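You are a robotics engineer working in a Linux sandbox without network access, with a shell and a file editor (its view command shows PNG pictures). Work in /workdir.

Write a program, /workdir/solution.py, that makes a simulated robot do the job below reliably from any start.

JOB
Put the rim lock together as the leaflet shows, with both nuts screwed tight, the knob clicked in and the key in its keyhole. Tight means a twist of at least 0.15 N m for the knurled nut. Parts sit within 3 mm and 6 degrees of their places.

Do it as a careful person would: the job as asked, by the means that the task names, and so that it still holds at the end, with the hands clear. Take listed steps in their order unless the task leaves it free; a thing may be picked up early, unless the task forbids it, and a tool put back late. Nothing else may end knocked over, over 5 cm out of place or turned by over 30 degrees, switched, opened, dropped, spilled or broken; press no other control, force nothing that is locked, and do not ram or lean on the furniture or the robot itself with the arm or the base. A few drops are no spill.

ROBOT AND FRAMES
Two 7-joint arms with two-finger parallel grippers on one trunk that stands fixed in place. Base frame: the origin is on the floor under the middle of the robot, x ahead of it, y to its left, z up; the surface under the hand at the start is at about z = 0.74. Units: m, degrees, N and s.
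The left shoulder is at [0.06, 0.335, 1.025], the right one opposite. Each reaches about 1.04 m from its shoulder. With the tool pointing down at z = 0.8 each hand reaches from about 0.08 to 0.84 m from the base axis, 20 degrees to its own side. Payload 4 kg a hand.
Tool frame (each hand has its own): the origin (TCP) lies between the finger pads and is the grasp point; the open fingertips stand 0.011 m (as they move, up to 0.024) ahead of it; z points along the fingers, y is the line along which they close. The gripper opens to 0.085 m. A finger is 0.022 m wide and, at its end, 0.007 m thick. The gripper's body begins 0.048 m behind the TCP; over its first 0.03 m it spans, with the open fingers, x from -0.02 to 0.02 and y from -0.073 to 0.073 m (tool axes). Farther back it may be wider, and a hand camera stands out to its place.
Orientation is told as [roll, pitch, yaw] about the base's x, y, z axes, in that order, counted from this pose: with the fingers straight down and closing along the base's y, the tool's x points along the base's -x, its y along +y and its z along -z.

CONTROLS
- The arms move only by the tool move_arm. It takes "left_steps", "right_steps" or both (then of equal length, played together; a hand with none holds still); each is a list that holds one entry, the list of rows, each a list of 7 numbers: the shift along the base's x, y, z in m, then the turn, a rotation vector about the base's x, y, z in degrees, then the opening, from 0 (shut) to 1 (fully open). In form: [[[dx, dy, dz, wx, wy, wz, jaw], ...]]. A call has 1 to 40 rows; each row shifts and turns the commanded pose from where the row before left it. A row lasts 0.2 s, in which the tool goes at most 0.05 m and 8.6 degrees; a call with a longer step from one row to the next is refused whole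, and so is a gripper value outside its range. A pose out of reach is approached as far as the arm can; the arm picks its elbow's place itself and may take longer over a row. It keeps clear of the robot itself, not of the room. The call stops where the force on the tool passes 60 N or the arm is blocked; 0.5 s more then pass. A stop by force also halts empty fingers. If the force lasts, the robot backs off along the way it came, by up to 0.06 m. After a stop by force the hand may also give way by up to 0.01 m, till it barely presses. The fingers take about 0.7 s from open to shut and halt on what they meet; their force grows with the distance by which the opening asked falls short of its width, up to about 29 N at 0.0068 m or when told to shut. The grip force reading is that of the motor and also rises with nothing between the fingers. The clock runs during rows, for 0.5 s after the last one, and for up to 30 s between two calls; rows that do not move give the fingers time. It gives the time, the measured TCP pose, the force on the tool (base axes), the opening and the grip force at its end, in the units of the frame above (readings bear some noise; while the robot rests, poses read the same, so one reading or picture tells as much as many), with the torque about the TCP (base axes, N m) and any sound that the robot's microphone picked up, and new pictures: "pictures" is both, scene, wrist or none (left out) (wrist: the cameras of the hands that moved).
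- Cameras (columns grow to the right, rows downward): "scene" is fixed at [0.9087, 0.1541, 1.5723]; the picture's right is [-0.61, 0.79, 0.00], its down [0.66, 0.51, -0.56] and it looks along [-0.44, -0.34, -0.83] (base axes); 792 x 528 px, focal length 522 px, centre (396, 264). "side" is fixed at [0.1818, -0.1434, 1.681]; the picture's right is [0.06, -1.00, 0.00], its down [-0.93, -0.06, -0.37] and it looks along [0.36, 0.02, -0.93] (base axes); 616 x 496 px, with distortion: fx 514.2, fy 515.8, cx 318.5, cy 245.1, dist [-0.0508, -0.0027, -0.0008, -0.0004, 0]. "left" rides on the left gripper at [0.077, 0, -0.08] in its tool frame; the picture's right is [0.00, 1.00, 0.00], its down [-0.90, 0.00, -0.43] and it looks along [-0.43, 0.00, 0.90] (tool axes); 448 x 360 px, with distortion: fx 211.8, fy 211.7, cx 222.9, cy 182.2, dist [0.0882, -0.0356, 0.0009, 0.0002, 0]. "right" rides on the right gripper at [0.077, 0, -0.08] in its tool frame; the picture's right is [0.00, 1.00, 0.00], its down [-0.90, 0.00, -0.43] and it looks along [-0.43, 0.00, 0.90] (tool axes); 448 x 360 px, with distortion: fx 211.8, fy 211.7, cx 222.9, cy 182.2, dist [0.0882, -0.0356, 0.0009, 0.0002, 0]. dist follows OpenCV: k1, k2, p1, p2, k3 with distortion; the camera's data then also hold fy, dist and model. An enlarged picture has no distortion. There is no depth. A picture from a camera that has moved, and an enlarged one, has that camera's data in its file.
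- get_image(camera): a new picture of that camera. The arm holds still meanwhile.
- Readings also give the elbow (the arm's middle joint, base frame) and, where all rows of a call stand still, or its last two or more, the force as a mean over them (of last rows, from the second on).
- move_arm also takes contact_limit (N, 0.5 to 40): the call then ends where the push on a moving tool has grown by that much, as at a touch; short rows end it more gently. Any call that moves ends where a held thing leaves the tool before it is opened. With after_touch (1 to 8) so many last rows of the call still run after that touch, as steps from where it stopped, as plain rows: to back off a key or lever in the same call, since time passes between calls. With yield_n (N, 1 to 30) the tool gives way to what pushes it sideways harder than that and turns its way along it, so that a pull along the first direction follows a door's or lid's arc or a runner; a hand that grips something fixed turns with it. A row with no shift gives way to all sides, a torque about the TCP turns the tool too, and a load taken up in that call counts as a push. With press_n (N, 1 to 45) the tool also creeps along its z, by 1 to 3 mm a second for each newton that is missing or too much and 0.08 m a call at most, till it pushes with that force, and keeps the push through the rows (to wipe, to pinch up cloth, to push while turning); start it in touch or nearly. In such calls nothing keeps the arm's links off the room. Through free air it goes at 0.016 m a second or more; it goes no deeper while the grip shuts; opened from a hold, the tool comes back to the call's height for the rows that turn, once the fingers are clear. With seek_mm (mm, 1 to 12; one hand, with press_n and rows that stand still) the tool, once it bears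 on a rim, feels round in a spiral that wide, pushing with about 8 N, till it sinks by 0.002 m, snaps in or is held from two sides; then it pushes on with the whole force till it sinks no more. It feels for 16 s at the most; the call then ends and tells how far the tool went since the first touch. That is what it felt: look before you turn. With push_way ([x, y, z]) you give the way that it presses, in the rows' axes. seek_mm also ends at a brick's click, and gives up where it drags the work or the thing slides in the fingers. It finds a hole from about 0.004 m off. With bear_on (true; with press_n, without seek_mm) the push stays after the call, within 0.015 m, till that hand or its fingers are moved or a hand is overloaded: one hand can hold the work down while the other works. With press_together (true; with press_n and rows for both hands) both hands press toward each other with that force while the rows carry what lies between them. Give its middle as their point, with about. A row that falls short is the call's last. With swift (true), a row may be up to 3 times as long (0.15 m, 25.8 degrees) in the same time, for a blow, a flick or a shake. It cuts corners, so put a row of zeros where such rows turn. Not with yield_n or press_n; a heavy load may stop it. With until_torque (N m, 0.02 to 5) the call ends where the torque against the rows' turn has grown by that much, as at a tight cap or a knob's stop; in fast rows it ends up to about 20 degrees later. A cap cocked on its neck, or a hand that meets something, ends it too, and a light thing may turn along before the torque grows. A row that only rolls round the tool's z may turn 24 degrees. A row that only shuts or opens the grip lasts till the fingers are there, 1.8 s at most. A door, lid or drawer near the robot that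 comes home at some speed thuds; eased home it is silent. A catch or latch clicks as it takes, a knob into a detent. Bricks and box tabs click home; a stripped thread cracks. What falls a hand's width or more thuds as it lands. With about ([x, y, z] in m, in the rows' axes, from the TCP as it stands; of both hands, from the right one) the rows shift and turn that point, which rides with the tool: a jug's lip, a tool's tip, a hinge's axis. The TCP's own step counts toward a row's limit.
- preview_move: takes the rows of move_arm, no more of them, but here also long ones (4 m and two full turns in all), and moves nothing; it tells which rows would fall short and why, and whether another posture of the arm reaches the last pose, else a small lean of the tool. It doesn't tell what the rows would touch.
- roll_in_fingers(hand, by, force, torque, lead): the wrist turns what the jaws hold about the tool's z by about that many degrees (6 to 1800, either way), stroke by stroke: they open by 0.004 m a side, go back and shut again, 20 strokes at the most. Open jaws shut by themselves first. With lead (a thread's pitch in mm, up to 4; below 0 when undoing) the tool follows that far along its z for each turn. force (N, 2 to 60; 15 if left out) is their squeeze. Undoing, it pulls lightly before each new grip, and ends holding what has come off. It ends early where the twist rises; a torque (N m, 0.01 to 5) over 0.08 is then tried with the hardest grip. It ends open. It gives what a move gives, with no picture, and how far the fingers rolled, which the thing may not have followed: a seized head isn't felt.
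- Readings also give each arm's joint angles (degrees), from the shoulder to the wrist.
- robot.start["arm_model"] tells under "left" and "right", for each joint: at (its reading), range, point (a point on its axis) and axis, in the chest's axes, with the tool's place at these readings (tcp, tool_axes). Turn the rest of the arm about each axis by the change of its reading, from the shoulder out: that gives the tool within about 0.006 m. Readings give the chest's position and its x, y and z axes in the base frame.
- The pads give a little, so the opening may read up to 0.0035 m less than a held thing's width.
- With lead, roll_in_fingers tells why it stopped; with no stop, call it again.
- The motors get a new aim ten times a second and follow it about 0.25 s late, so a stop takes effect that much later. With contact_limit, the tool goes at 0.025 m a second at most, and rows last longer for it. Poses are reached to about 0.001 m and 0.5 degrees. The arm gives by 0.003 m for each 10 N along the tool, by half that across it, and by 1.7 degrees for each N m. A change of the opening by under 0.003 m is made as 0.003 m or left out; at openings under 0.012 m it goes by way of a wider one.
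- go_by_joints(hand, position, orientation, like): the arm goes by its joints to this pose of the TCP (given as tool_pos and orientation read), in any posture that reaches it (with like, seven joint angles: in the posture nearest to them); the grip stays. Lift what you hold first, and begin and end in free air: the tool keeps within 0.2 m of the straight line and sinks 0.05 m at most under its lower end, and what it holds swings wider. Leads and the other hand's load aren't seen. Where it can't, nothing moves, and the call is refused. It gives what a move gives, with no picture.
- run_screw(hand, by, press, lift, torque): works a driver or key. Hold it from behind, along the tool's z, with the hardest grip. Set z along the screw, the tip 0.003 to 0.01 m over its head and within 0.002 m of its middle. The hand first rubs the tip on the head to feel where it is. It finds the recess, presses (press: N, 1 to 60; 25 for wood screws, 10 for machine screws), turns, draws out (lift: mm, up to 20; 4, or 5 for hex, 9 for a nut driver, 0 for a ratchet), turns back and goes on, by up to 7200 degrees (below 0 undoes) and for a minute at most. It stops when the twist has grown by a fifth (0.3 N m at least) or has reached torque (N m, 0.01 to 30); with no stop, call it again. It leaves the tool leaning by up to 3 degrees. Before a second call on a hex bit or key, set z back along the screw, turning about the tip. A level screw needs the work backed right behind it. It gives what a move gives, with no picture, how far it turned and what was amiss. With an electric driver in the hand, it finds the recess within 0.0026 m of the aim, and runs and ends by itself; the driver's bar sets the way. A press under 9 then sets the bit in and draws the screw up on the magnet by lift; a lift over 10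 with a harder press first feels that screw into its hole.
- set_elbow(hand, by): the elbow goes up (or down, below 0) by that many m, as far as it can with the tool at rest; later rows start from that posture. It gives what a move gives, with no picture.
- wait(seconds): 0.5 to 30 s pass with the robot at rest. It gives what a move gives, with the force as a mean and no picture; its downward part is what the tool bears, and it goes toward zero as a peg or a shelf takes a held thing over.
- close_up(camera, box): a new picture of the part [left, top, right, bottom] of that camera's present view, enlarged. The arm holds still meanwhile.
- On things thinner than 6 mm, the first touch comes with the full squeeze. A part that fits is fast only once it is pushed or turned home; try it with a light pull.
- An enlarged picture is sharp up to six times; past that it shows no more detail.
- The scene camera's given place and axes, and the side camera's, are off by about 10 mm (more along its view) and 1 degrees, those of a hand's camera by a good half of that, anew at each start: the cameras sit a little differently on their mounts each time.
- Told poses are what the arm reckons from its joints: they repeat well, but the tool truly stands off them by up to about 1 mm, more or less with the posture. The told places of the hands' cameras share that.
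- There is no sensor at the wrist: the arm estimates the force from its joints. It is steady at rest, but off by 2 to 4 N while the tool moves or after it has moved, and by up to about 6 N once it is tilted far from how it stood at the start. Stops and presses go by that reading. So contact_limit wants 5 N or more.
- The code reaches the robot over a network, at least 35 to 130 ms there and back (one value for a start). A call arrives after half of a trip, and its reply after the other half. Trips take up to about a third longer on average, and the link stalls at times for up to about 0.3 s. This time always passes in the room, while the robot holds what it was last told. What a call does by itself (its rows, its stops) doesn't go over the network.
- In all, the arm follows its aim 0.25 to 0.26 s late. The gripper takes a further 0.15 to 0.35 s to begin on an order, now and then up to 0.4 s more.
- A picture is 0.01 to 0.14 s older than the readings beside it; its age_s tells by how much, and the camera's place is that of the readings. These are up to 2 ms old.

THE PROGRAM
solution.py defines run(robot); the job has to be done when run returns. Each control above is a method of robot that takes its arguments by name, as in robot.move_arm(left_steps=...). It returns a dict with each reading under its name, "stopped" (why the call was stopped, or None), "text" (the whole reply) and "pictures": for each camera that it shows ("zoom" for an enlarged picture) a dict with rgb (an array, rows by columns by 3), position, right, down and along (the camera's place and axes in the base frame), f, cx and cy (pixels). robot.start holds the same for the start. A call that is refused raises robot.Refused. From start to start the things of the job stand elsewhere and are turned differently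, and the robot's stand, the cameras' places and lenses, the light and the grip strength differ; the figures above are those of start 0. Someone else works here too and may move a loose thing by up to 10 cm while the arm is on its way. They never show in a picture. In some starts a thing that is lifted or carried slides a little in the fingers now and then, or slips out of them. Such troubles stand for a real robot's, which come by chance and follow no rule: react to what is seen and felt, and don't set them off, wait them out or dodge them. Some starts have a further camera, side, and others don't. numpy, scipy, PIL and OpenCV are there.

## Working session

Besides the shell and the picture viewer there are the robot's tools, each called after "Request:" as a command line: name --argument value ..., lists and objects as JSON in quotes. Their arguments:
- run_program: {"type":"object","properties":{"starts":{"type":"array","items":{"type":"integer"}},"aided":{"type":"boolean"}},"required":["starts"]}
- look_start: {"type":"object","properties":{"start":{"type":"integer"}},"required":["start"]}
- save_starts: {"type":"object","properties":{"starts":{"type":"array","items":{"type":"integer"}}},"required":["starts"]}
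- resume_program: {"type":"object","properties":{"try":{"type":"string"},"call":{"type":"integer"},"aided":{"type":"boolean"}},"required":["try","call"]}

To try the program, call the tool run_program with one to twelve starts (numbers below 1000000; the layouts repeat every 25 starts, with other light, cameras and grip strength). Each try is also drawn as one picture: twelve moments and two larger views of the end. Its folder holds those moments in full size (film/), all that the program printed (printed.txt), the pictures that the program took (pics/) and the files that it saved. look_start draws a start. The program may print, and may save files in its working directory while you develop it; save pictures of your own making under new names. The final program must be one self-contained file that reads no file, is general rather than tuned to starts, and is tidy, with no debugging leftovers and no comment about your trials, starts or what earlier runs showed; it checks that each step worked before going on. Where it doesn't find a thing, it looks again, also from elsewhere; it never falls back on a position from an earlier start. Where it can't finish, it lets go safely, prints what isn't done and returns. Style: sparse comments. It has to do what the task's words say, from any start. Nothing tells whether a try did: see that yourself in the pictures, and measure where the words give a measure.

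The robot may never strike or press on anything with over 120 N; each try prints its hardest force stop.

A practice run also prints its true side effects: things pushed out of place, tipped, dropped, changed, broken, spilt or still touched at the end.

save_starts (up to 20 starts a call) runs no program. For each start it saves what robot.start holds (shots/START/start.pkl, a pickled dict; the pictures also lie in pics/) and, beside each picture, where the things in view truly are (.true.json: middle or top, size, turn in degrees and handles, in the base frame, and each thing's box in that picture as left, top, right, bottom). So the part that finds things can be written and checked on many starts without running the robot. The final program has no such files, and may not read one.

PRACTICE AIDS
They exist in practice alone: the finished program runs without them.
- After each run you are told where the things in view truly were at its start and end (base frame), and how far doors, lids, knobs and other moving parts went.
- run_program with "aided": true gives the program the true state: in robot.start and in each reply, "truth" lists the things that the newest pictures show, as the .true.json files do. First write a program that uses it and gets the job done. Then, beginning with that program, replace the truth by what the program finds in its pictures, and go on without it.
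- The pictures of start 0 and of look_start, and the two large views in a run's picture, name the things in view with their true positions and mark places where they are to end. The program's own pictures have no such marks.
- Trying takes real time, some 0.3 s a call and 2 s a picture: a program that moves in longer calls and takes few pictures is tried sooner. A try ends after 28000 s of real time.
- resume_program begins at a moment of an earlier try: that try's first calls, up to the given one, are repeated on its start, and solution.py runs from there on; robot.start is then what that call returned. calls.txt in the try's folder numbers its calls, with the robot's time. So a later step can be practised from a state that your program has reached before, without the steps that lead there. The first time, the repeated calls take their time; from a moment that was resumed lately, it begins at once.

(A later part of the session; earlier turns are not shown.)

```bash
cd /workdir; cat src/j_plan.py; cat show.py; cat tmp/st.py
```

```text
# Choosing an arm and a grip.

HOVER, APART = 45 * MM, 130 * MM
SKEWS = 0, -20, 20, -40, 40
Plan = collections.namedtuple('Plan', 'arm grip approach width opening target cost')


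def cost_of(*plans):
    return sum(plan.cost if plan else np.inf for plan in plans)


def awkwardness(T):
    """The cost of a leaning tool."""
    return (np.degrees(np.arccos(np.minimum(-T[..., 2, 2], 1))) / 28) ** 2 + (T[..., 2, 1] / 0.17) ** 2


def room_to_pick(terrain, part, T, grip, approach, width):
    """The cost of a scant hold and of want of room for the open fingers; and how far to open them."""
    span, bite = part.pinch(grip, width)
    if not 0.7 * width < span < width + 1.4 or bite < 1.3:
        return np.inf, 0
    least = max(width, part.pinch(approach, width)[0] - 1.4)
    return min((max(terrain.crowding(T @ approach @ pose(-UP * back), least + gap) for back in (0, 0.02))
                + cost + 10 / bite ** 2, least + gap) for gap, cost in ((9, 0), (6, 0.3), (3.5, 1)))


def plan_move(arms, terrain, part, T, targets, final, skews=(0,)):
    """The easiest way to take the part from T to one of the targets, or None. The terrain is without the part."""
    grips, approaches, widths, costs = part.grips(T, skews)
    picks = T @ approaches
    costs = np.array([np.maximum(arm.strain(picks), arm.strain(picks @ pose(-UP * HOVER))) + 0.3 * arm.parked
                      for arm in arms]) + costs + awkwardness(picks)
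    ups = np.einsum('ti,gij->gtj', targets[:, 2, :3], grips[:, :3, :3])
    steepest = np.cos(np.radians(part.steepest if final else 56))
    g, t = np.nonzero((-ups[..., 2] > steepest) & (np.abs(ups[..., 1]) < (0.2 if final else 0.85))
                      & np.isfinite(costs).any(0)[:, None])
    if not len(g):
        return None
    places = targets[t] @ grips[g]
    # The camera has to see past the part to its underside.
    sight = unit(places[:, :3, :3] @ arms[0].camera[:3, 3])[:, 2]
    total = costs[:, g] + awkwardness(places) + final * 40 * np.maximum(sight - 0.9, 0)
    total += [np.maximum(arm.strain(places), arm.strain(pose(UP * HOVER) @ places))
              + np.abs(arm.joints(picks)[g, 6] - arm.joints(places)[:, 6]) / 600 for arm in arms]
    room = functools.cache(lambda k: room_to_pick(terrain, part, T, grips[k], approaches[k], widths[k]))
    best = None
    for a, k in zip(*np.unravel_index(np.argsort(total, axis=None), total.shape)):
        if total[a, k] >= cost_of(best):
            break
        cost, opening = room(g[k])
        if total[a, k] + cost < cost_of(best):
            cost += total[a, k] + terrain.crowding(places[k], widths[g[k]] + 0.5)
            if cost < cost_of(best):
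                best = Plan(arms[a], grips[g[k]], approaches[g[k]], widths[g[k]], opening, targets[t[k]], cost)
    return best


def unlike_holds(arm, terrain, part, poses):
    """The ways for this arm to take or leave the part in any of these poses, which differ only in heading."""
    grips, _, widths, costs = part.grips(poses[0], (0,))
    costs = costs + [awkwardness(T) + np.maximum(arm.strain(T), arm.strain(T @ pose(-UP * HOVER)))
                     for T in poses[:, None] @ grips]
    marks = np.concatenate([grips[:, :3, 3] / (2 * MM), grips[:, :3, 1] / 0.4, grips[:, :3, 2] / 0.3], 1)
    plans, left = [], costs.min(0)
    while len(left) and left.min() < 9:
        k = left.argmin()
        T = poses[costs[:, k].argmin()]
        cost, opening = room_to_pick(terrain, part, T, grips[k], grips[k], widths[k])
        if np.isfinite(cost):
            plans.append(Plan(arm, grips[k], grips[k], widths[k], opening, T, left[k] + cost))
            left[np.linalg.norm(marks - marks[k], axis=1) < 1] = np.inf
        left[k] = np.inf
    return plans


def outside(points, T, blocks):
    """How far the nearest of these points is from the blocks of a hand at T, in mm."""
    points, boxes = apply(inv(T), points)[..., None, :] / MM, np.reshape(blocks, (-1, 3, 2))
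    return np.maximum(boxes[..., 0] - points, points - boxes[..., 1]).max(-1).min((-1, -2))


def daylight(A, width_a, B, width_b):
    """The gap between two hands in mm; that between their bodies counts for less."""
    return min(outside(apply(B, points), A, sum(hand_blocks(width_a), [])) - spare
               for points, spare in zip(hand_points(round(width_b)), (0, 6)))


def pairings(firsts, seconds):
    """The pairs of holds in which the second's fingers keep off the first hand."""
    fingers = np.array([apply(plan.grip, skin(hand_blocks(plan.width)[0][::2], 12)) for plan in seconds])
    for first in firsts if seconds else []:
        pads, links, _ = hand_blocks(first.width)
        for k in np.flatnonzero(outside(fingers, first.grip, pads + links[:2]) > 2.5):
            yield first, seconds[k]


def meeting(terrain, part, first, second, spot):
    """A pose of the part above spot at which both hands reach it, each from its own side."""
    poses = np.tile(np.eye(4), (4000, 1, 1))
    poses[:, :3, :3] = Rotation.random(len(poses), random_state=0).as_matrix()
    poses[:, :3, 3] = spot + UP * np.linspace(0.07, 0.2, len(poses))[:, None] - poses[:, :3, :3] @ part.shape.centre
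    costs, hands = 15 * (poses[:, 2, 3] - BENCH), []
    for plan, back in itertools.product((first, second), (0, APART)):
        hands.append(poses @ plan.grip @ pose(-UP * back))
        costs += plan.arm.strain(hands[-1]) / 2 + np.where(hands[-1][:, 1, 2] * plan.arm.sign > 0.45, 0, np.inf)
    points = np.concatenate(hand_points(40))
    for k in np.argsort(costs)[:np.isfinite(costs).sum()]:
        if all(terrain.airy(T[k], points, 20 * MM) for T in hands):
            return poses[k]
    return None


def plan_hand_over(arms, terrain, part, targets, spot):
    """One hand takes the part and passes it to the other, which leaves it at one of the targets."""
    pairs = [pair for giver, taker in (arms, arms[::-1]) for pair in pairings(
        unlike_holds(giver, terrain, part, part.T[None]), unlike_holds(taker, terrain, part, targets))]
    best, samples = (None,), part.shape.points[:60]
    for first, second in sorted(pairs, key=lambda pair: cost_of(*pair))[:3000]:
        if cost_of(first, second) + 2.5 > cost_of(*best):
            break
        gap = daylight(first.grip, first.width, second.grip, second.width)
        if gap > 2.5:
            gap = min(gap, *(daylight(a.grip @ pose(-UP * back), a.width + 8, b.grip, b.width)
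                             for a, b in ((first, second), (second, first)) for back in (0, 0.015, 0.04)))
        if gap > 2.5:
            eye = (second.grip @ pose(-UP * HOVER) @ second.arm.camera)[:3, 3]
            hidden = 1 - in_sight([(hand_shape(round(first.width)), first.grip)], eye, samples).mean()
            first = first._replace(cost=first.cost + 2 + 6 / gap + 8 * hidden ** 2)
            if cost_of(first, second) < cost_of(*best):
                place = meeting(terrain, part, first, second, spot)
                best = best if place is None else (first._replace(target=place), second)
    return best
from dev import *
# show.py run n n n ... : overlays
K=kit();CS=case_shape()
def overlay(f,W=640,H=500):
    v=load(f);d=v.d;B=[]
    C=d.get('local');C=d.get('case') if C is None else C
    if C is not None:B.append((CS,C))
    for p,T in zip(K,d.get('poses',[])):
        if T is not None:B.append((p.shape,T))
    if 'held' in d:B.append((K[d['held'][0]].shape,v.tool@d['held'][1]))
    k=min(W/v.size[0],H/v.size[1])
    im=draw(v,B,v.hiding,k) if '-n' not in sys.argv else cv2.resize(v.rgb,None,fx=k,fy=k,interpolation=cv2.INTER_CUBIC)
    o=np.zeros((H,W,3),'u1');o[:im.shape[0],:im.shape[1]]=im[:H,:W];cv2.putText(o,f[-8:-4]+' '+v.tag,(4,16),0,.55,(0,255,0),2);return o
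if __name__=='__main__':
    a=[x for x in sys.argv[1:] if x!='-n']
    r=glob.glob(f'runs/{a[0]}')[0];n=len(a)-1;c=1 if n==1 else 2 if n<=4 else 3;W=1400//c if n>1 else 1100
    I=[overlay(f'{r}/v{int(i):03d}.pkl',W,int(W*.78)) for i in a[1:]]
    I+=[0*I[0]]*(-len(I)%c)
    save('a',np.vstack([np.hstack(I[i:i+c]) for i in range(0,len(I),c)]))
from dev import *
def state(f):
    d=pickle.load(open(f,'rb'))
    class R:start=d['start']
    job=Job(R);job.case=d['case']
    job.fixtures=list(zip([job.case_shape,lever_board_shape(),key_board_shape()],d['fix']))
    job.blinds=[(leaflet_room(),T) for T in d['blinds'][:-1]]+[(surroundings(),job.case)]
    for p,(T,pl) in zip(job.parts,d['parts']):p.T,p.placed=T,pl
    job.key.holder=d['fix'][2]@at(25.7, 26, 7.6) @ pose(R=turn(Y, 4))
    for a,x in zip(job.arms,d['arms']):a.camera,a.T,a.aim,a.jaw,a.width=x
    job.map();return job
```

```bash
cd /workdir; for s in 5 9; do echo ==== $s; grep -v -E '^ *[0-9]+ +(cal|case|slid|trim|check|board|leaflet|mounts)|survey' runs/020_start$s/log.txt | cut -c1-220 | head -150; done
```

```text
==== 5
  17        0 0 [0.83 0.44 0.18 0.34] 0.83
  17  found lock cover 0.83 [-209.13 -153.63    6.61] up [-0.  0.  1.]
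  22        0 0 [0.66 0.21 0.18 0.13] 0.66
  22  found latch bolt 0.66 [ 262.88 -180.28    7.4 ] up [-0.02 -0.01  1.  ]
  27        0 0 [0.69 0.41 0.35 0.28] 0.69
  27  found dead bolt 0.69 [ 116.4  -178.88    4.49] up [-0.   -0.02  1.  ]
  33        0 0 [0.08 0.14 0.11 0.09] 0.15
  35        0 1 [0.63 0.08 0.07 0.06] 0.66
  35  found door knob 0.58 [-20.67 -57.12  47.31] up [ 0. -0.  1.]
  39        0 0 [0.65 0.68 0.13 0.22] 0.68
  39  found knurled nut 0.68 [-132.89   55.29   13.88] up [-0.01 -0.04  1.  ]
  42        0 0 [0.65 0.13 0.22 0.13] 0.65
  42  found knurled nut 0.65 [ 107.59 -101.43    5.36] up [0.02 0.01 1.  ]
  50        0 0 [0.23 0.17 0.45 0.22] 0.51
  50  found latch spring 0.51 [121.59 -36.12  11.61] up [-0.7   0.71 -0.  ]
  54        0 0 [0.18 0.18 0.11 0.19] 0.32
  55        0 1 [0.54 0.38 0.13 0.22] 0.62
  55  found follower 0.54 [-58.34  83.97   4.66] up [-0.33 -0.94  0.03]
  55 == SAVE latch spring call 121 clock 146.3 135.7
  58  inspect latch spring 0.66 [0.63 0.49 0.48 0.51 0.67] [121.86 -35.53  12.73] moved [ 0.6  -0.28  1.12] up [-0.9   0.45 -0.  ] fall 0.4 0.2
  58       [v007 inspect latch spring] ERR [-0.01 -0.05  0.1 ] tilt 90/15 yaw 140/-129
  58       [v008 inspect latch spring] ERR [-0.01 -0.05  0.1 ] tilt 90/15 yaw 140/-129
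  58  misfit latch spring [ 87.83 -62.63  -6.82] 39.6
  59 PLAN latch spring left 3.6 open 10 19 tilts 18 18 skew 0 tip [-0.54  0.27  7.56] to [-53.8   27.08  23.95] [-0.91  0.42  0.  ]
  59  hover 0.72 [-0.02  0.65 -0.01] 0.3
  59       [v009 hover latch spring] ERR [-0.03  0.6   0.08] tilt 90/15 yaw 140/-129
  59  closed 9.6 10 [ 0.35  0.98  0.14  0.24 -0.13  0.14]
  60  held 0.65 [-0.27  0.47 -0.04] [-0.02  0.68 -0.24]
  60       [v010 held latch spring] ERR tool [0.24 0.93 0.01] tilt 91/13 yaw 2/90
  61  held 0.53 [-0.08  0.06 -0.  ] [-0.03  0.57 -0.26]
  61       [v011 held latch spring] ERR tool [-0.22  0.48 -0.29] tilt 90/13 yaw 1/90
  61  down False short -0.71 miss [-0.47 -0.16] F [-1.1 -0.6  0.2]
  63       [v012 seated latch spring] ERR [-0.62 -0.24 -0.05] tilt 90/15 yaw 180/89
  63  misfit latch spring [-0.61 -0.42  0.05] 0.4
  63  seated 0.74
  63 == SAVE latch bolt call 154 clock 227.2 135.7
  64  inspect latch bolt 0.76 [0.76 0.76 0.76 0.76 0.41] [ 262.27 -179.83    7.15] moved [ 0.45  0.6  -0.25] up [-0.01 -0.01  1.  ] fall 0.3 0.1
  64       [v013 inspect latch bolt] ERR [0.54 0.69 0.51] tilt 0/0 yaw 138/138
  64       [v014 inspect latch bolt] ERR [0.54 0.69 0.51] tilt 0/0 yaw 138/138
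  64  misfit latch bolt [ 237.72 -204.88  -14.35] 132.0
  64 PLAN latch bolt left 1.7 open 7.6 16.6 tilts 0 0 skew 0 tip [8.  0.  1.5] to [24.55 25.05 21.5 ] [0. 0. 1.]
  64  hover 0.82 [ 0.1  -0.18  0.24] 0.6
  64       [v015 hover latch bolt] ERR [0.64 0.51 0.75] tilt 1/0 yaw 138/138
  64  closed 8.1 7.6 [-0.    0.94  1.12  0.04 -0.12  0.01]
  64  held 0.78 [ 0.28  0.44 -0.  ] [0.13 0.75 0.04]
  64       [v016 held latch bolt] ERR tool [ 0.63  0.57 -0.65] tilt 1/1 yaw -90/-90
  65  held 0.82 [ 0.02  0.04 -0.02] [ 0.18  0.15 -0.02]
  65       [v017 held latch bolt] ERR tool [ 0.31  1.44 -1.05] tilt 0/1 yaw -90/-90
  65  down False short 0.94 miss [ 0.09 -0.08] F [-1.3  0.5  4.9]
  65       [v018 seated latch bolt] ERR [-0.31 -0.07 -0.29] tilt 1/0 yaw -90/-90
  65  misfit latch bolt [ 0.28  0.03 -0.15] 0.5
  65  seated 0.89
  70       [v019 seated latch spring] ERR [-0.6   0.33  0.55] tilt 91/15 yaw 177/89
  70       [v020 seated latch spring] ERR [-0.6   0.33  0.55] tilt 91/15 yaw 177/89
  70  misfit latch spring [-0.89 -0.4   0.65] 1.5
  70  seated 0.66
  70 == SAVE follower call 212 clock 287.0 135.7
  71        0 0 [0.19 0.19] 0.27
  72        0 1 [0.53 0.6 ] 0.6
  72        0 2 [0.74 0.22] 0.74
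  73        0 3 [0.24 0.07] 0.24
  73        22 0 [0.07 0.07] 0.1
  74        22 1 [0.18 0.09] 0.18
  74        22 2 [0.1  0.09] 0.1
  75        22 3 [0.1  0.09] 0.1
  75  inspect follower 0.72 [0.69 0.66 0.54 0.7  0.69] [-60.8   83.97   7.22] moved [0.   2.46 2.56] up [-0.96 -0.29  0.01] fall -0.1 -0.0
  75       [v021 inspect follower] ERR [-0.32 -0.51 -0.43] tilt 89/90 yaw -86/-88
  75       [v022 inspect follower] ERR [-0.32 -0.51 -0.43] tilt 89/90 yaw -86/-88
  75  misfit follower [-36.75  77.32 -14.73] 111.0
 104 ASIDE follower left 3.4 open 17.8 26.8 tilts 19 18 skew 0 tip [ 0.91  0.28 24.6 ] to [ 240.   -130.      7.09] [-0.95 -0.32  0.  ]
 105  hover 0.77 [-0.06  0.42  0.43] 0.4
 105       [v023 hover follower] ERR [-0.38 -0.08 -0.  ] tilt 90/90 yaw -87/-88
 105  closed 18.0 17.8 [0.37 0.2  0.1  0.01 0.18 0.18]
 105 SABOTAGE follower 0.18 [-0.11 55.26 59.61]
 105 !! Trying again: the follower slipped out of the fingers.
 105 == SAVE follower call 234 clock 350.1 135.7
 106        0 0 [0.03 0.04] 0.04
 107        0 1 [0.09 0.03] 0.1
 107        0 2 [0.03 0.04] 0.07
 107        0 3 [0.03 0.03] 0.05
 108        22 0 [0.1  0.05] 0.13
 108        22 1 [0.1  0.04] 0.1
 109        22 2 [0.07 0.04] 0.1
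 109        22 3 [0.04 0.05] 0.06
 110  inspect follower 0.06 [0.19 0.15 0.16 0.14 0.17] [ 1.39 49.51 43.48] moved [-5.44 -1.46 -0.09] up [ 0.18 -0.96 -0.23] fall 0.0 0.0
 110       [v024 inspect follower] ERR [-69.85  33.35  35.83] tilt 103/90 yaw -87/-140
 110       [v025 inspect follower] ERR [-69.85  33.35  35.83] tilt 103/90 yaw -87/-140
 113        0 0 [0.25 0.23 0.14 0.09] 0.33
 114        0 1 [0.5  0.57 0.45 0.14] 0.66
 114  found follower 0.57 [ 36.68 117.02   3.37] up [-0.34 -0.94 -0.01]
 115        0 0 [0.23 0.23] 0.24
 116        0 1 [0.58 0.55] 0.66
 116        0 2 [0.77 0.53] 0.77
 116  inspect follower 0.76 [0.65 0.64 0.64 0.64 0.62] [ 34.8  119.78   7.34] moved [2.76 1.88 3.96] up [-0.95 -0.3  -0.  ] fall 0.8 0.2
 116       [v028 inspect follower] ERR [ 0.39 -0.14 -0.3 ] tilt 90/90 yaw -141/-140
 116       [v029 inspect follower] ERR [ 0.39 -0.14 -0.3 ] tilt 90/90 yaw -141/-140
 116  misfit follower [ 58.85 113.13 -14.61] 92.1
 141 ASIDE follower left 9.8 open 17.8 55.9 tilts 18 18 skew 40 tip [ 0.97  0.31 24.34] to [ 240.   -130.      7.09] [-0.95 -0.32  0.  ]
 141  hover 0.75 [-0.08  0.71  0.27] 0.1
 141       [v030 hover follower] ERR [ 0.3   0.57 -0.03] tilt 90/90 yaw -141/-140
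 141  closed 24.9 17.8 [-1.68 -0.87 -2.45 -0.25 -0.08  0.01]
 141 !! Trying again: the follower was not gripped.
 141 == SAVE follower call 273 clock 429.4 135.7
 142        0 0 [0.18 0.19] 0.25
 143        0 1 [0.44 0.52] 0.65
 143        0 2 [0.75 0.1 ] 0.75
 143  inspect follower 0.74 [0.2  0.21 0.18 0.2  0.18] [ 39.75 121.01   7.42] moved [ 6.98 -1.53 -0.19] up [-0.96 -0.28 -0.  ] fall 0.7 0.2
 143       [v031 inspect follower] ERR [-0.38  0.9  -0.22] tilt 90/90 yaw -145/-144
 143       [v032 inspect follower] ERR [-0.38  0.9  -0.22] tilt 90/90 yaw -145/-144
 143  misfit follower [ 63.81 114.37 -14.53] 91.7
 165 ASIDE follower left 11.0 open 17.8 55.9 tilts 27 27 skew 40 tip [ 1.45  0.43 25.15] to [ 240.   -130.      7.09] [-0.95 -0.32  0.  ]
 165  hover 0.87 [-0.39 -0.22  0.18] 0.3
 165       [v033 hover follower] ERR [-0.78  0.68 -0.04] tilt 90/90 yaw -144/-144
 165  closed 24.1 17.8 [ 0.95 -0.22 -0.82  0.29  0.02  0.04]
 165 !! Trying again: the follower was not gripped.
 165 == SAVE follower call 292 clock 480.5 135.7
 167        0 0 [0.28 0.21] 0.28
 167        0 1 [0.58 0.51] 0.79
 168  inspect follower 0.76 [0.24 0.18 0.21 0.21 0.2 ] [ 47.88 121.25   4.83] moved [ 6.27 -5.15 -2.78] up [-0.36 -0.93 -0.01] fall -8.6 -8.6
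 168       [v034 inspect follower] ERR [-3.16 -0.23 -2.81] tilt 90/90 yaw -168/-168
 168       [v035 inspect follower] ERR [-3.16 -0.23 -2.81] tilt 90/90 yaw -168/-168
 168  misfit follower [ 71.94 114.6  -17.12] 103.6
 254 !! Trying again: there is no way to grip the follower.
 254 == SAVE follower call 300 clock 488.7 135.7
 256        0 0 [0.21 0.22] 0.31
 256        0 1 [0.4  0.54] 0.66
 257        0 2 [0.82 0.41] 0.82
 257  inspect follower 0.83 [0.65 0.65 0.65 0.72 0.67] [ 47.19 124.24   7.39] moved [2.99 0.69 2.56] up [-0.95 -0.3  -0.  ] fall 0.9 0.2
 257       [v036 inspect follower] ERR [-0.17  0.46 -0.25] tilt 90/90 yaw -168/-168
 257       [v037 inspect follower] ERR [-0.17  0.46 -0.25] tilt 90/90 yaw -168/-168
 257  misfit follower [ 71.25 117.59 -14.56] 90.3
 339 !! Trying again: there is no way to grip the follower.
 339 == SAVE follower call 307 clock 526.2 135.7
 340        0 0 [0.22 0.24] 0.24
 341        0 1 [0.43 0.55] 0.66
 341        0 2 [0.83 0.41] 0.83
 342  inspect follower 0.83 [0.83 0.83 0.41 0.83 0.84] [ 47.27 124.24   7.44] moved [-0.   -0.08  0.05] up [-0.95 -0.31 -0.  ] fall 1.2 0.3
 342       [v038 inspect follower] ERR [-0.17  0.38 -0.2 ] tilt 90/90 yaw -169/-168
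 342       [v039 inspect follower] ERR [-0.17  0.38 -0.2 ] tilt 90/90 yaw -169/-168
 342  misfit follower [ 71.33 117.59 -14.51] 90.4
 421 !! Trying again: there is no way to grip the follower.
 421 == SAVE follower call 313 clock 562.4 135.7
 423        0 0 [0.21 0.23] 0.35
 423        0 1 [0.42 0.54] 0.68
 424        0 2 [0.83 0.41] 0.83
 424  inspect follower 0.82 [0.83 0.83 0.4  0.83 0.84] [ 47.26 124.37   7.44] moved [0.14 0.01 0.  ] up [-0.95 -0.31 -0.  ] fall 1.1 0.3
 424       [v040 inspect follower] ERR [-0.03  0.39 -0.19] tilt 90/90 yaw -169/-168
 424       [v041 inspect follower] ERR [-0.03  0.39 -0.19] tilt 90/90 yaw -169/-168
 424  misfit follower [ 71.32 117.72 -14.51] 90.4
 505 !! Trying again: there is no way to grip the follower.
==== 9
  18        0 0 [0.79 0.47 0.16 0.26] 0.79
  18  found lock cover 0.79 [-156.03 -152.95    7.7 ] up [-0.  0.  1.]
  22        0 0 [0.75 0.35 0.11 0.09] 0.75
  22  found latch bolt 0.75 [ 183.2  -141.03    7.83] up [-0.01  0.01  1.  ]
  26        0 0 [0.77 0.38 0.38 0.41] 0.77
  26  found dead bolt 0.77 [  46.79 -176.69    6.17] up [-0.    0.02  1.  ]
  32        0 0 [0.63 0.06 0.07 0.05] 0.63
  32  found door knob 0.63 [  4.23 -81.63  15.4 ] up [0.94 0.07 0.33]
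  36        0 0 [0.66 0.48 0.18 0.16] 0.66
  36  found knurled nut 0.66 [138.58 115.38   6.13] up [-0.02 -0.02  1.  ]
  39        0 0 [0.48 0.18 0.16 0.13] 0.48
  39  found knurled nut 0.48 [77.57 67.53  6.23] up [-0.05  0.1   0.99]
  44        0 0 [0.19 0.49 0.26 0.25] 0.55
  44  found latch spring 0.55 [-262.01  -97.87    6.74] up [-0.71  0.7  -0.09]
  47        0 0 [0.71 0.59 0.55 0.53] 0.71
  47  found follower 0.71 [-252.33  -29.98   10.45] up [-0.01 -0.    1.  ]
  48 == SAVE latch spring call 123 clock 155.7 163.0
  51  inspect latch spring 0.7 [0.7  0.7  0.44 0.69 0.7 ] [-262.13  -97.52    5.3 ] moved [ 0.35  0.11 -1.44] up [-0.77  0.63 -0.  ] fall 0.6 0.1
  51       [v007 inspect latch spring] ERR [ 0.59 -0.78  0.04] tilt 90/0 yaw 39/129
  51       [v008 inspect latch spring] ERR [ 0.59 -0.78  0.04] tilt 90/0 yaw 39/129
  51  misfit latch spring [-104.16 -124.62  -14.25] 38.7
  51 PLAN latch spring right 2.6 open 10 19 tilts 5 1 skew 0 tip [ 2.3  -1.58 -0.  ] to [-53.8   27.07  23.94] [-0.82  0.57  0.  ]
  51  hover 0.69 [-0.38  0.09  0.06] 0.2
  51       [v009 hover latch spring] ERR [ 0.21 -0.69  0.1 ] tilt 90/0 yaw 39/129
  51  closed 9.9 10 [ 0.33 -0.44 -0.18  0.03 -0.11 -0.14]
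  51 SABOTAGE latch spring 0.98 [-58.06  25.29  72.4 ]
  51 !! Trying again: the latch spring slipped out of the fingers.
  51 == SAVE latch spring call 145 clock 155.7 229.6
  58        0 0 [0.36 0.14] 0.67
  62  inspect latch spring 0.67 [0.24 0.19 0.22 0.23 0.21] [-18.03  37.78  18.03] moved [ 12.4  -40.13 -23.34] up [ 0.38 -0.93 -0.  ] fall -1.4 -1.4
  62       [v010 inspect latch spring] ERR [ 0.93 -2.85 -2.2 ] tilt 90/133 yaw 2/-87
  62       [v011 inspect latch spring] ERR [ 0.93 -2.85 -2.2 ] tilt 90/133 yaw 2/-87
  62  misfit latch spring [17.88 10.68 -1.53] 2.4
 397 !! Trying again: there is no way to grip the latch spring.
 397 == SAVE latch spring call 151 clock 155.7 236.0
 402  inspect latch spring 0.74 [0.68 0.48 0.47 0.68 0.66] [-20.27  36.98  20.54] moved [-0.8   2.24  2.51] up [ 0.94 -0.34  0.  ] fall 1.1 1.1
 402       [v012 inspect latch spring] ERR [ 0.13 -0.61  0.3 ] tilt 90/133 yaw 2/-87
 402       [v013 inspect latch spring] ERR [ 0.13 -0.61  0.3 ] tilt 90/133 yaw 2/-87
 402  misfit latch spring [16.76  9.88  0.98] 2.5
 436 ASIDE latch spring right 12.8 open 10 47.3 tilts 10 10 skew 40 tip [-0.07  0.02 -9.42] to [ 240.   -110.      5.07] [ 0.94 -0.34  0.  ]
 436  hover 0.72 [0.29 0.27 0.11] 0.1
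 436       [v014 hover latch spring] ERR [ 0.42 -0.34  0.42] tilt 90/133 yaw 2/-87
 436  closed 20.1 10 [ 1.61  9.46 -3.24 -0.2   0.47 -1.31]
 436 !! Trying again: the latch spring was not gripped.
 436 == SAVE latch spring call 168 clock 155.7 323.1
 441        0 0 [0.   0.17] 0.37
 445        0 1 [0.51 0.45] 0.51
 448        22 0 [0.64 0.13] 0.69
 452        22 1 [0.4  0.29] 0.52
 456  inspect latch spring 0.73 [0.13 0.1  0.09 0.12 0.12] [-18.47  40.31  19.59] moved [-14.95   6.75  -0.32] up [ 0.63  0.78 -0.01] fall 0.9 0.1
 456       [v015 inspect latch spring] ERR [-0.53 -0.41 -0.64] tilt 90/117 yaw 2/-88
 456       [v016 inspect latch spring] ERR [-0.53 -0.41 -0.64] tilt 90/117 yaw 2/-88
 456  misfit latch spring [17.66 13.21  0.04] 2.5
 472 ASIDE latch spring right 7.5 open 10 29.9 tilts 9 9 skew 20 tip [-0.03 -0.04  0.34] to [ 240.   -110.      5.09] [0.63 0.78 0.  ]
 472  hover 0.77 [ 0.15 -0.78  0.23] 0.4
 472       [v017 hover latch spring] ERR [-0.38 -1.18 -0.4 ] tilt 90/117 yaw 2/-88
 472  closed 16.8 10 [-0.34  5.67 -1.19  0.69  0.92 -1.17]
 472 !! Trying again: the latch spring was not gripped.
 472 == SAVE latch spring call 184 clock 155.7 379.9
 479        0 0 [0.63 0.13] 0.72
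 484  inspect latch spring 0.71 [0.37 0.44 0.32 0.39 0.47] [-16.22  44.31  19.6 ] moved [-3.7   0.35 -0.19] up [ 0.73 -0.68 -0.  ] fall 1.1 0.2
 484       [v018 inspect latch spring] ERR [ 0.46 -0.66 -0.63] tilt 90/135 yaw 0/-90
 484       [v019 inspect latch spring] ERR [ 0.46 -0.66 -0.63] tilt 90/135 yaw 0/-90
 484  misfit latch spring [18.79 17.21  0.04] 0.2
 485 PLAN latch spring right 3.9 open 10 19 tilts 5 2 skew 0 tip [-1.85  2.05  0.  ] to [-53.8   27.14  23.87] [ 0.64 -0.77  0.  ]
 485  hover 0.75 [-0.52  0.7   0.19] 0.2
 485       [v020 hover latch spring] ERR [-0.06  0.04 -0.44] tilt 90/135 yaw 0/-90
 485  closed 13.2 10 [-0.04 -2.76 -0.61 -0.29 -0.05 -0.02]
 485 !! Trying again: the latch spring was not gripped.
 485 == SAVE latch spring call 200 clock 155.7 422.8
 491  inspect latch spring 0.72 [0.66 0.37 0.54 0.66 0.72] [-16.59  43.93  20.67] moved [-2.49 -0.33  0.66] up [ 0.46 -0.89 -0.  ] fall 1.3 1.3
 491       [v021 inspect latch spring] ERR [0.09 0.71 0.44] tilt 90/135 yaw 0/-90
 491       [v022 inspect latch spring] ERR [0.09 0.71 0.44] tilt 90/135 yaw 0/-90
 491  misfit latch spring [18.61 16.83  1.12] 0.1
 491 PLAN latch spring right 4.1 open 10 19 tilts 9 9 skew 0 tip [-0.5   0.97  4.01] to [-53.8   27.05  23.88] [ 0.42 -0.91 -0.  ]
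 492  hover 0.73 [ 0.18 -0.33  0.02] 0.2
 492       [v023 hover latch spring] ERR [0.27 0.38 0.46] tilt 90/135 yaw -0/-90
 492  closed 11.9 10 [-0.52  1.8  -0.29 -0.1   0.13  0.15]
 492    stopped: stopped in row 4 (right hand): the force on the tool changed by as much as was asked; the commanded  F [ 3.8  0.6 -3. ]
 492 !! Trying again: the latch spring does not come free.
 492 == SAVE latch spring call 220 clock 155.7 462.6
 497  inspect latch spring 0.73 [0.73 0.45 0.5  0.73 0.71] [-16.57  44.29  19.62] moved [-1.65  0.31 -1.07] up [ 0.47 -0.88  0.  ] fall 1.2 0.3
 497       [v024 inspect latch spring] ERR [ 0.45 -0.31 -0.61] tilt 90/135 yaw -0/-90
 497       [v025 inspect latch spring] ERR [ 0.45 -0.31 -0.61] tilt 90/135 yaw -0/-90
 497  misfit latch spring [18.61 17.19  0.07] 0.1
 498 PLAN latch spring right 4.6 open 10 19 tilts 5 2 skew 0 tip [-1.09  2.59  0.  ] to [-53.8   27.05  23.88] [ 0.42 -0.91 -0.  ]
 498  hover 0.75 [-0.62  0.32  0.24] 0.2
 498       [v026 hover latch spring] ERR [-0.18  0.01 -0.37] tilt 90/135 yaw -0/-90
 498  closed 13.2 10 [ 0.27 -2.92 -0.09 -0.41 -0.21  0.03]
 498 !! Trying again: the latch spring was not gripped.
 498 == SAVE latch spring call 236 clock 155.7 503.7
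 504  inspect latch spring 0.72 [0.63 0.47 0.15 0.49 0.51] [-16.27  42.42  20.59] moved [-4.01 -0.62  0.51] up [ 0.96 -0.28  0.  ] fall 1.2 1.2
 504       [v027 inspect latch spring] ERR [-0.42  0.38  0.36] tilt 90/145 yaw -1/-90
 504       [v028 inspect latch spring] ERR [-0.42  0.38  0.36] tilt 90/145 yaw -1/-90
 504  misfit latch spring [18.77 15.32  1.04] 0.2
 520 ASIDE latch spring right 6.1 open 10 27.0 tilts 10 10 skew 20 tip [-1.06  0.21  4.13] to [ 240.   -110.      5.04] [ 0.96 -0.28  0.  ]
 520  hover 0.75 [ 0.08 -0.03  0.07] 0.3
 520       [v029 hover latch spring] ERR [-0.34  0.35  0.43] tilt 90/145 yaw -1/-90
 520  closed 14.5 10 [-0.03 -4.98 -2.46 -0.02 -0.84 -0.92]
 520 !! Trying again: the latch spring was not gripped.
 520 == SAVE latch spring call 252 clock 155.7 550.1
 526        0 0 [0.59 0.  ] 0.65
 530  inspect latch spring 0.64 [0.28 0.34 0.31 0.33 0.3 ] [-14.45  43.89  19.69] moved [-3.36 -0.16 -0.53] up [ 0.73 -0.68 -0.  ] fall 1.2 0.3
 530       [v030 inspect latch spring] ERR [ 0.05  0.57 -0.54] tilt 90/165 yaw 0/-90
 530       [v031 inspect latch spring] ERR [ 0.05  0.57 -0.54] tilt 90/165 yaw 0/-90
 530  misfit latch spring [19.67 16.79  0.14] 0.1
 531 PLAN latch spring right 5.1 open 10 19 tilts 0 2 skew 0 tip [-2.04  1.88 -0.  ] to [-53.8   27.14  23.86] [ 0.71 -0.71  0.  ]
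 531  hover 0.71 [ 0.39 -0.31  0.06] 0.1
 531       [v032 hover latch spring] ERR [ 0.44  0.26 -0.47] tilt 90/165 yaw 0/-90
 531  closed 11.9 10 [ 0.41  1.44  0.99 -0.37 -0.03  0.04]
 531    stopped: stopped in row 4 (right hand): the force on the tool changed by as much as was asked; the commanded  F [ 1.4  1.5 -3.2]
 531 !! Trying again: the latch spring does not come free.
 531 == SAVE latch spring call 271 clock 155.7 592.6
 531 !! Giving up: the latch spring could not be put in its place.
 531 !! Not in place: latch spring, latch bolt, follower, dead bolt, brass lever, blued lever, lock cover, knurled nut, knurled nut, door knob, door key.
```

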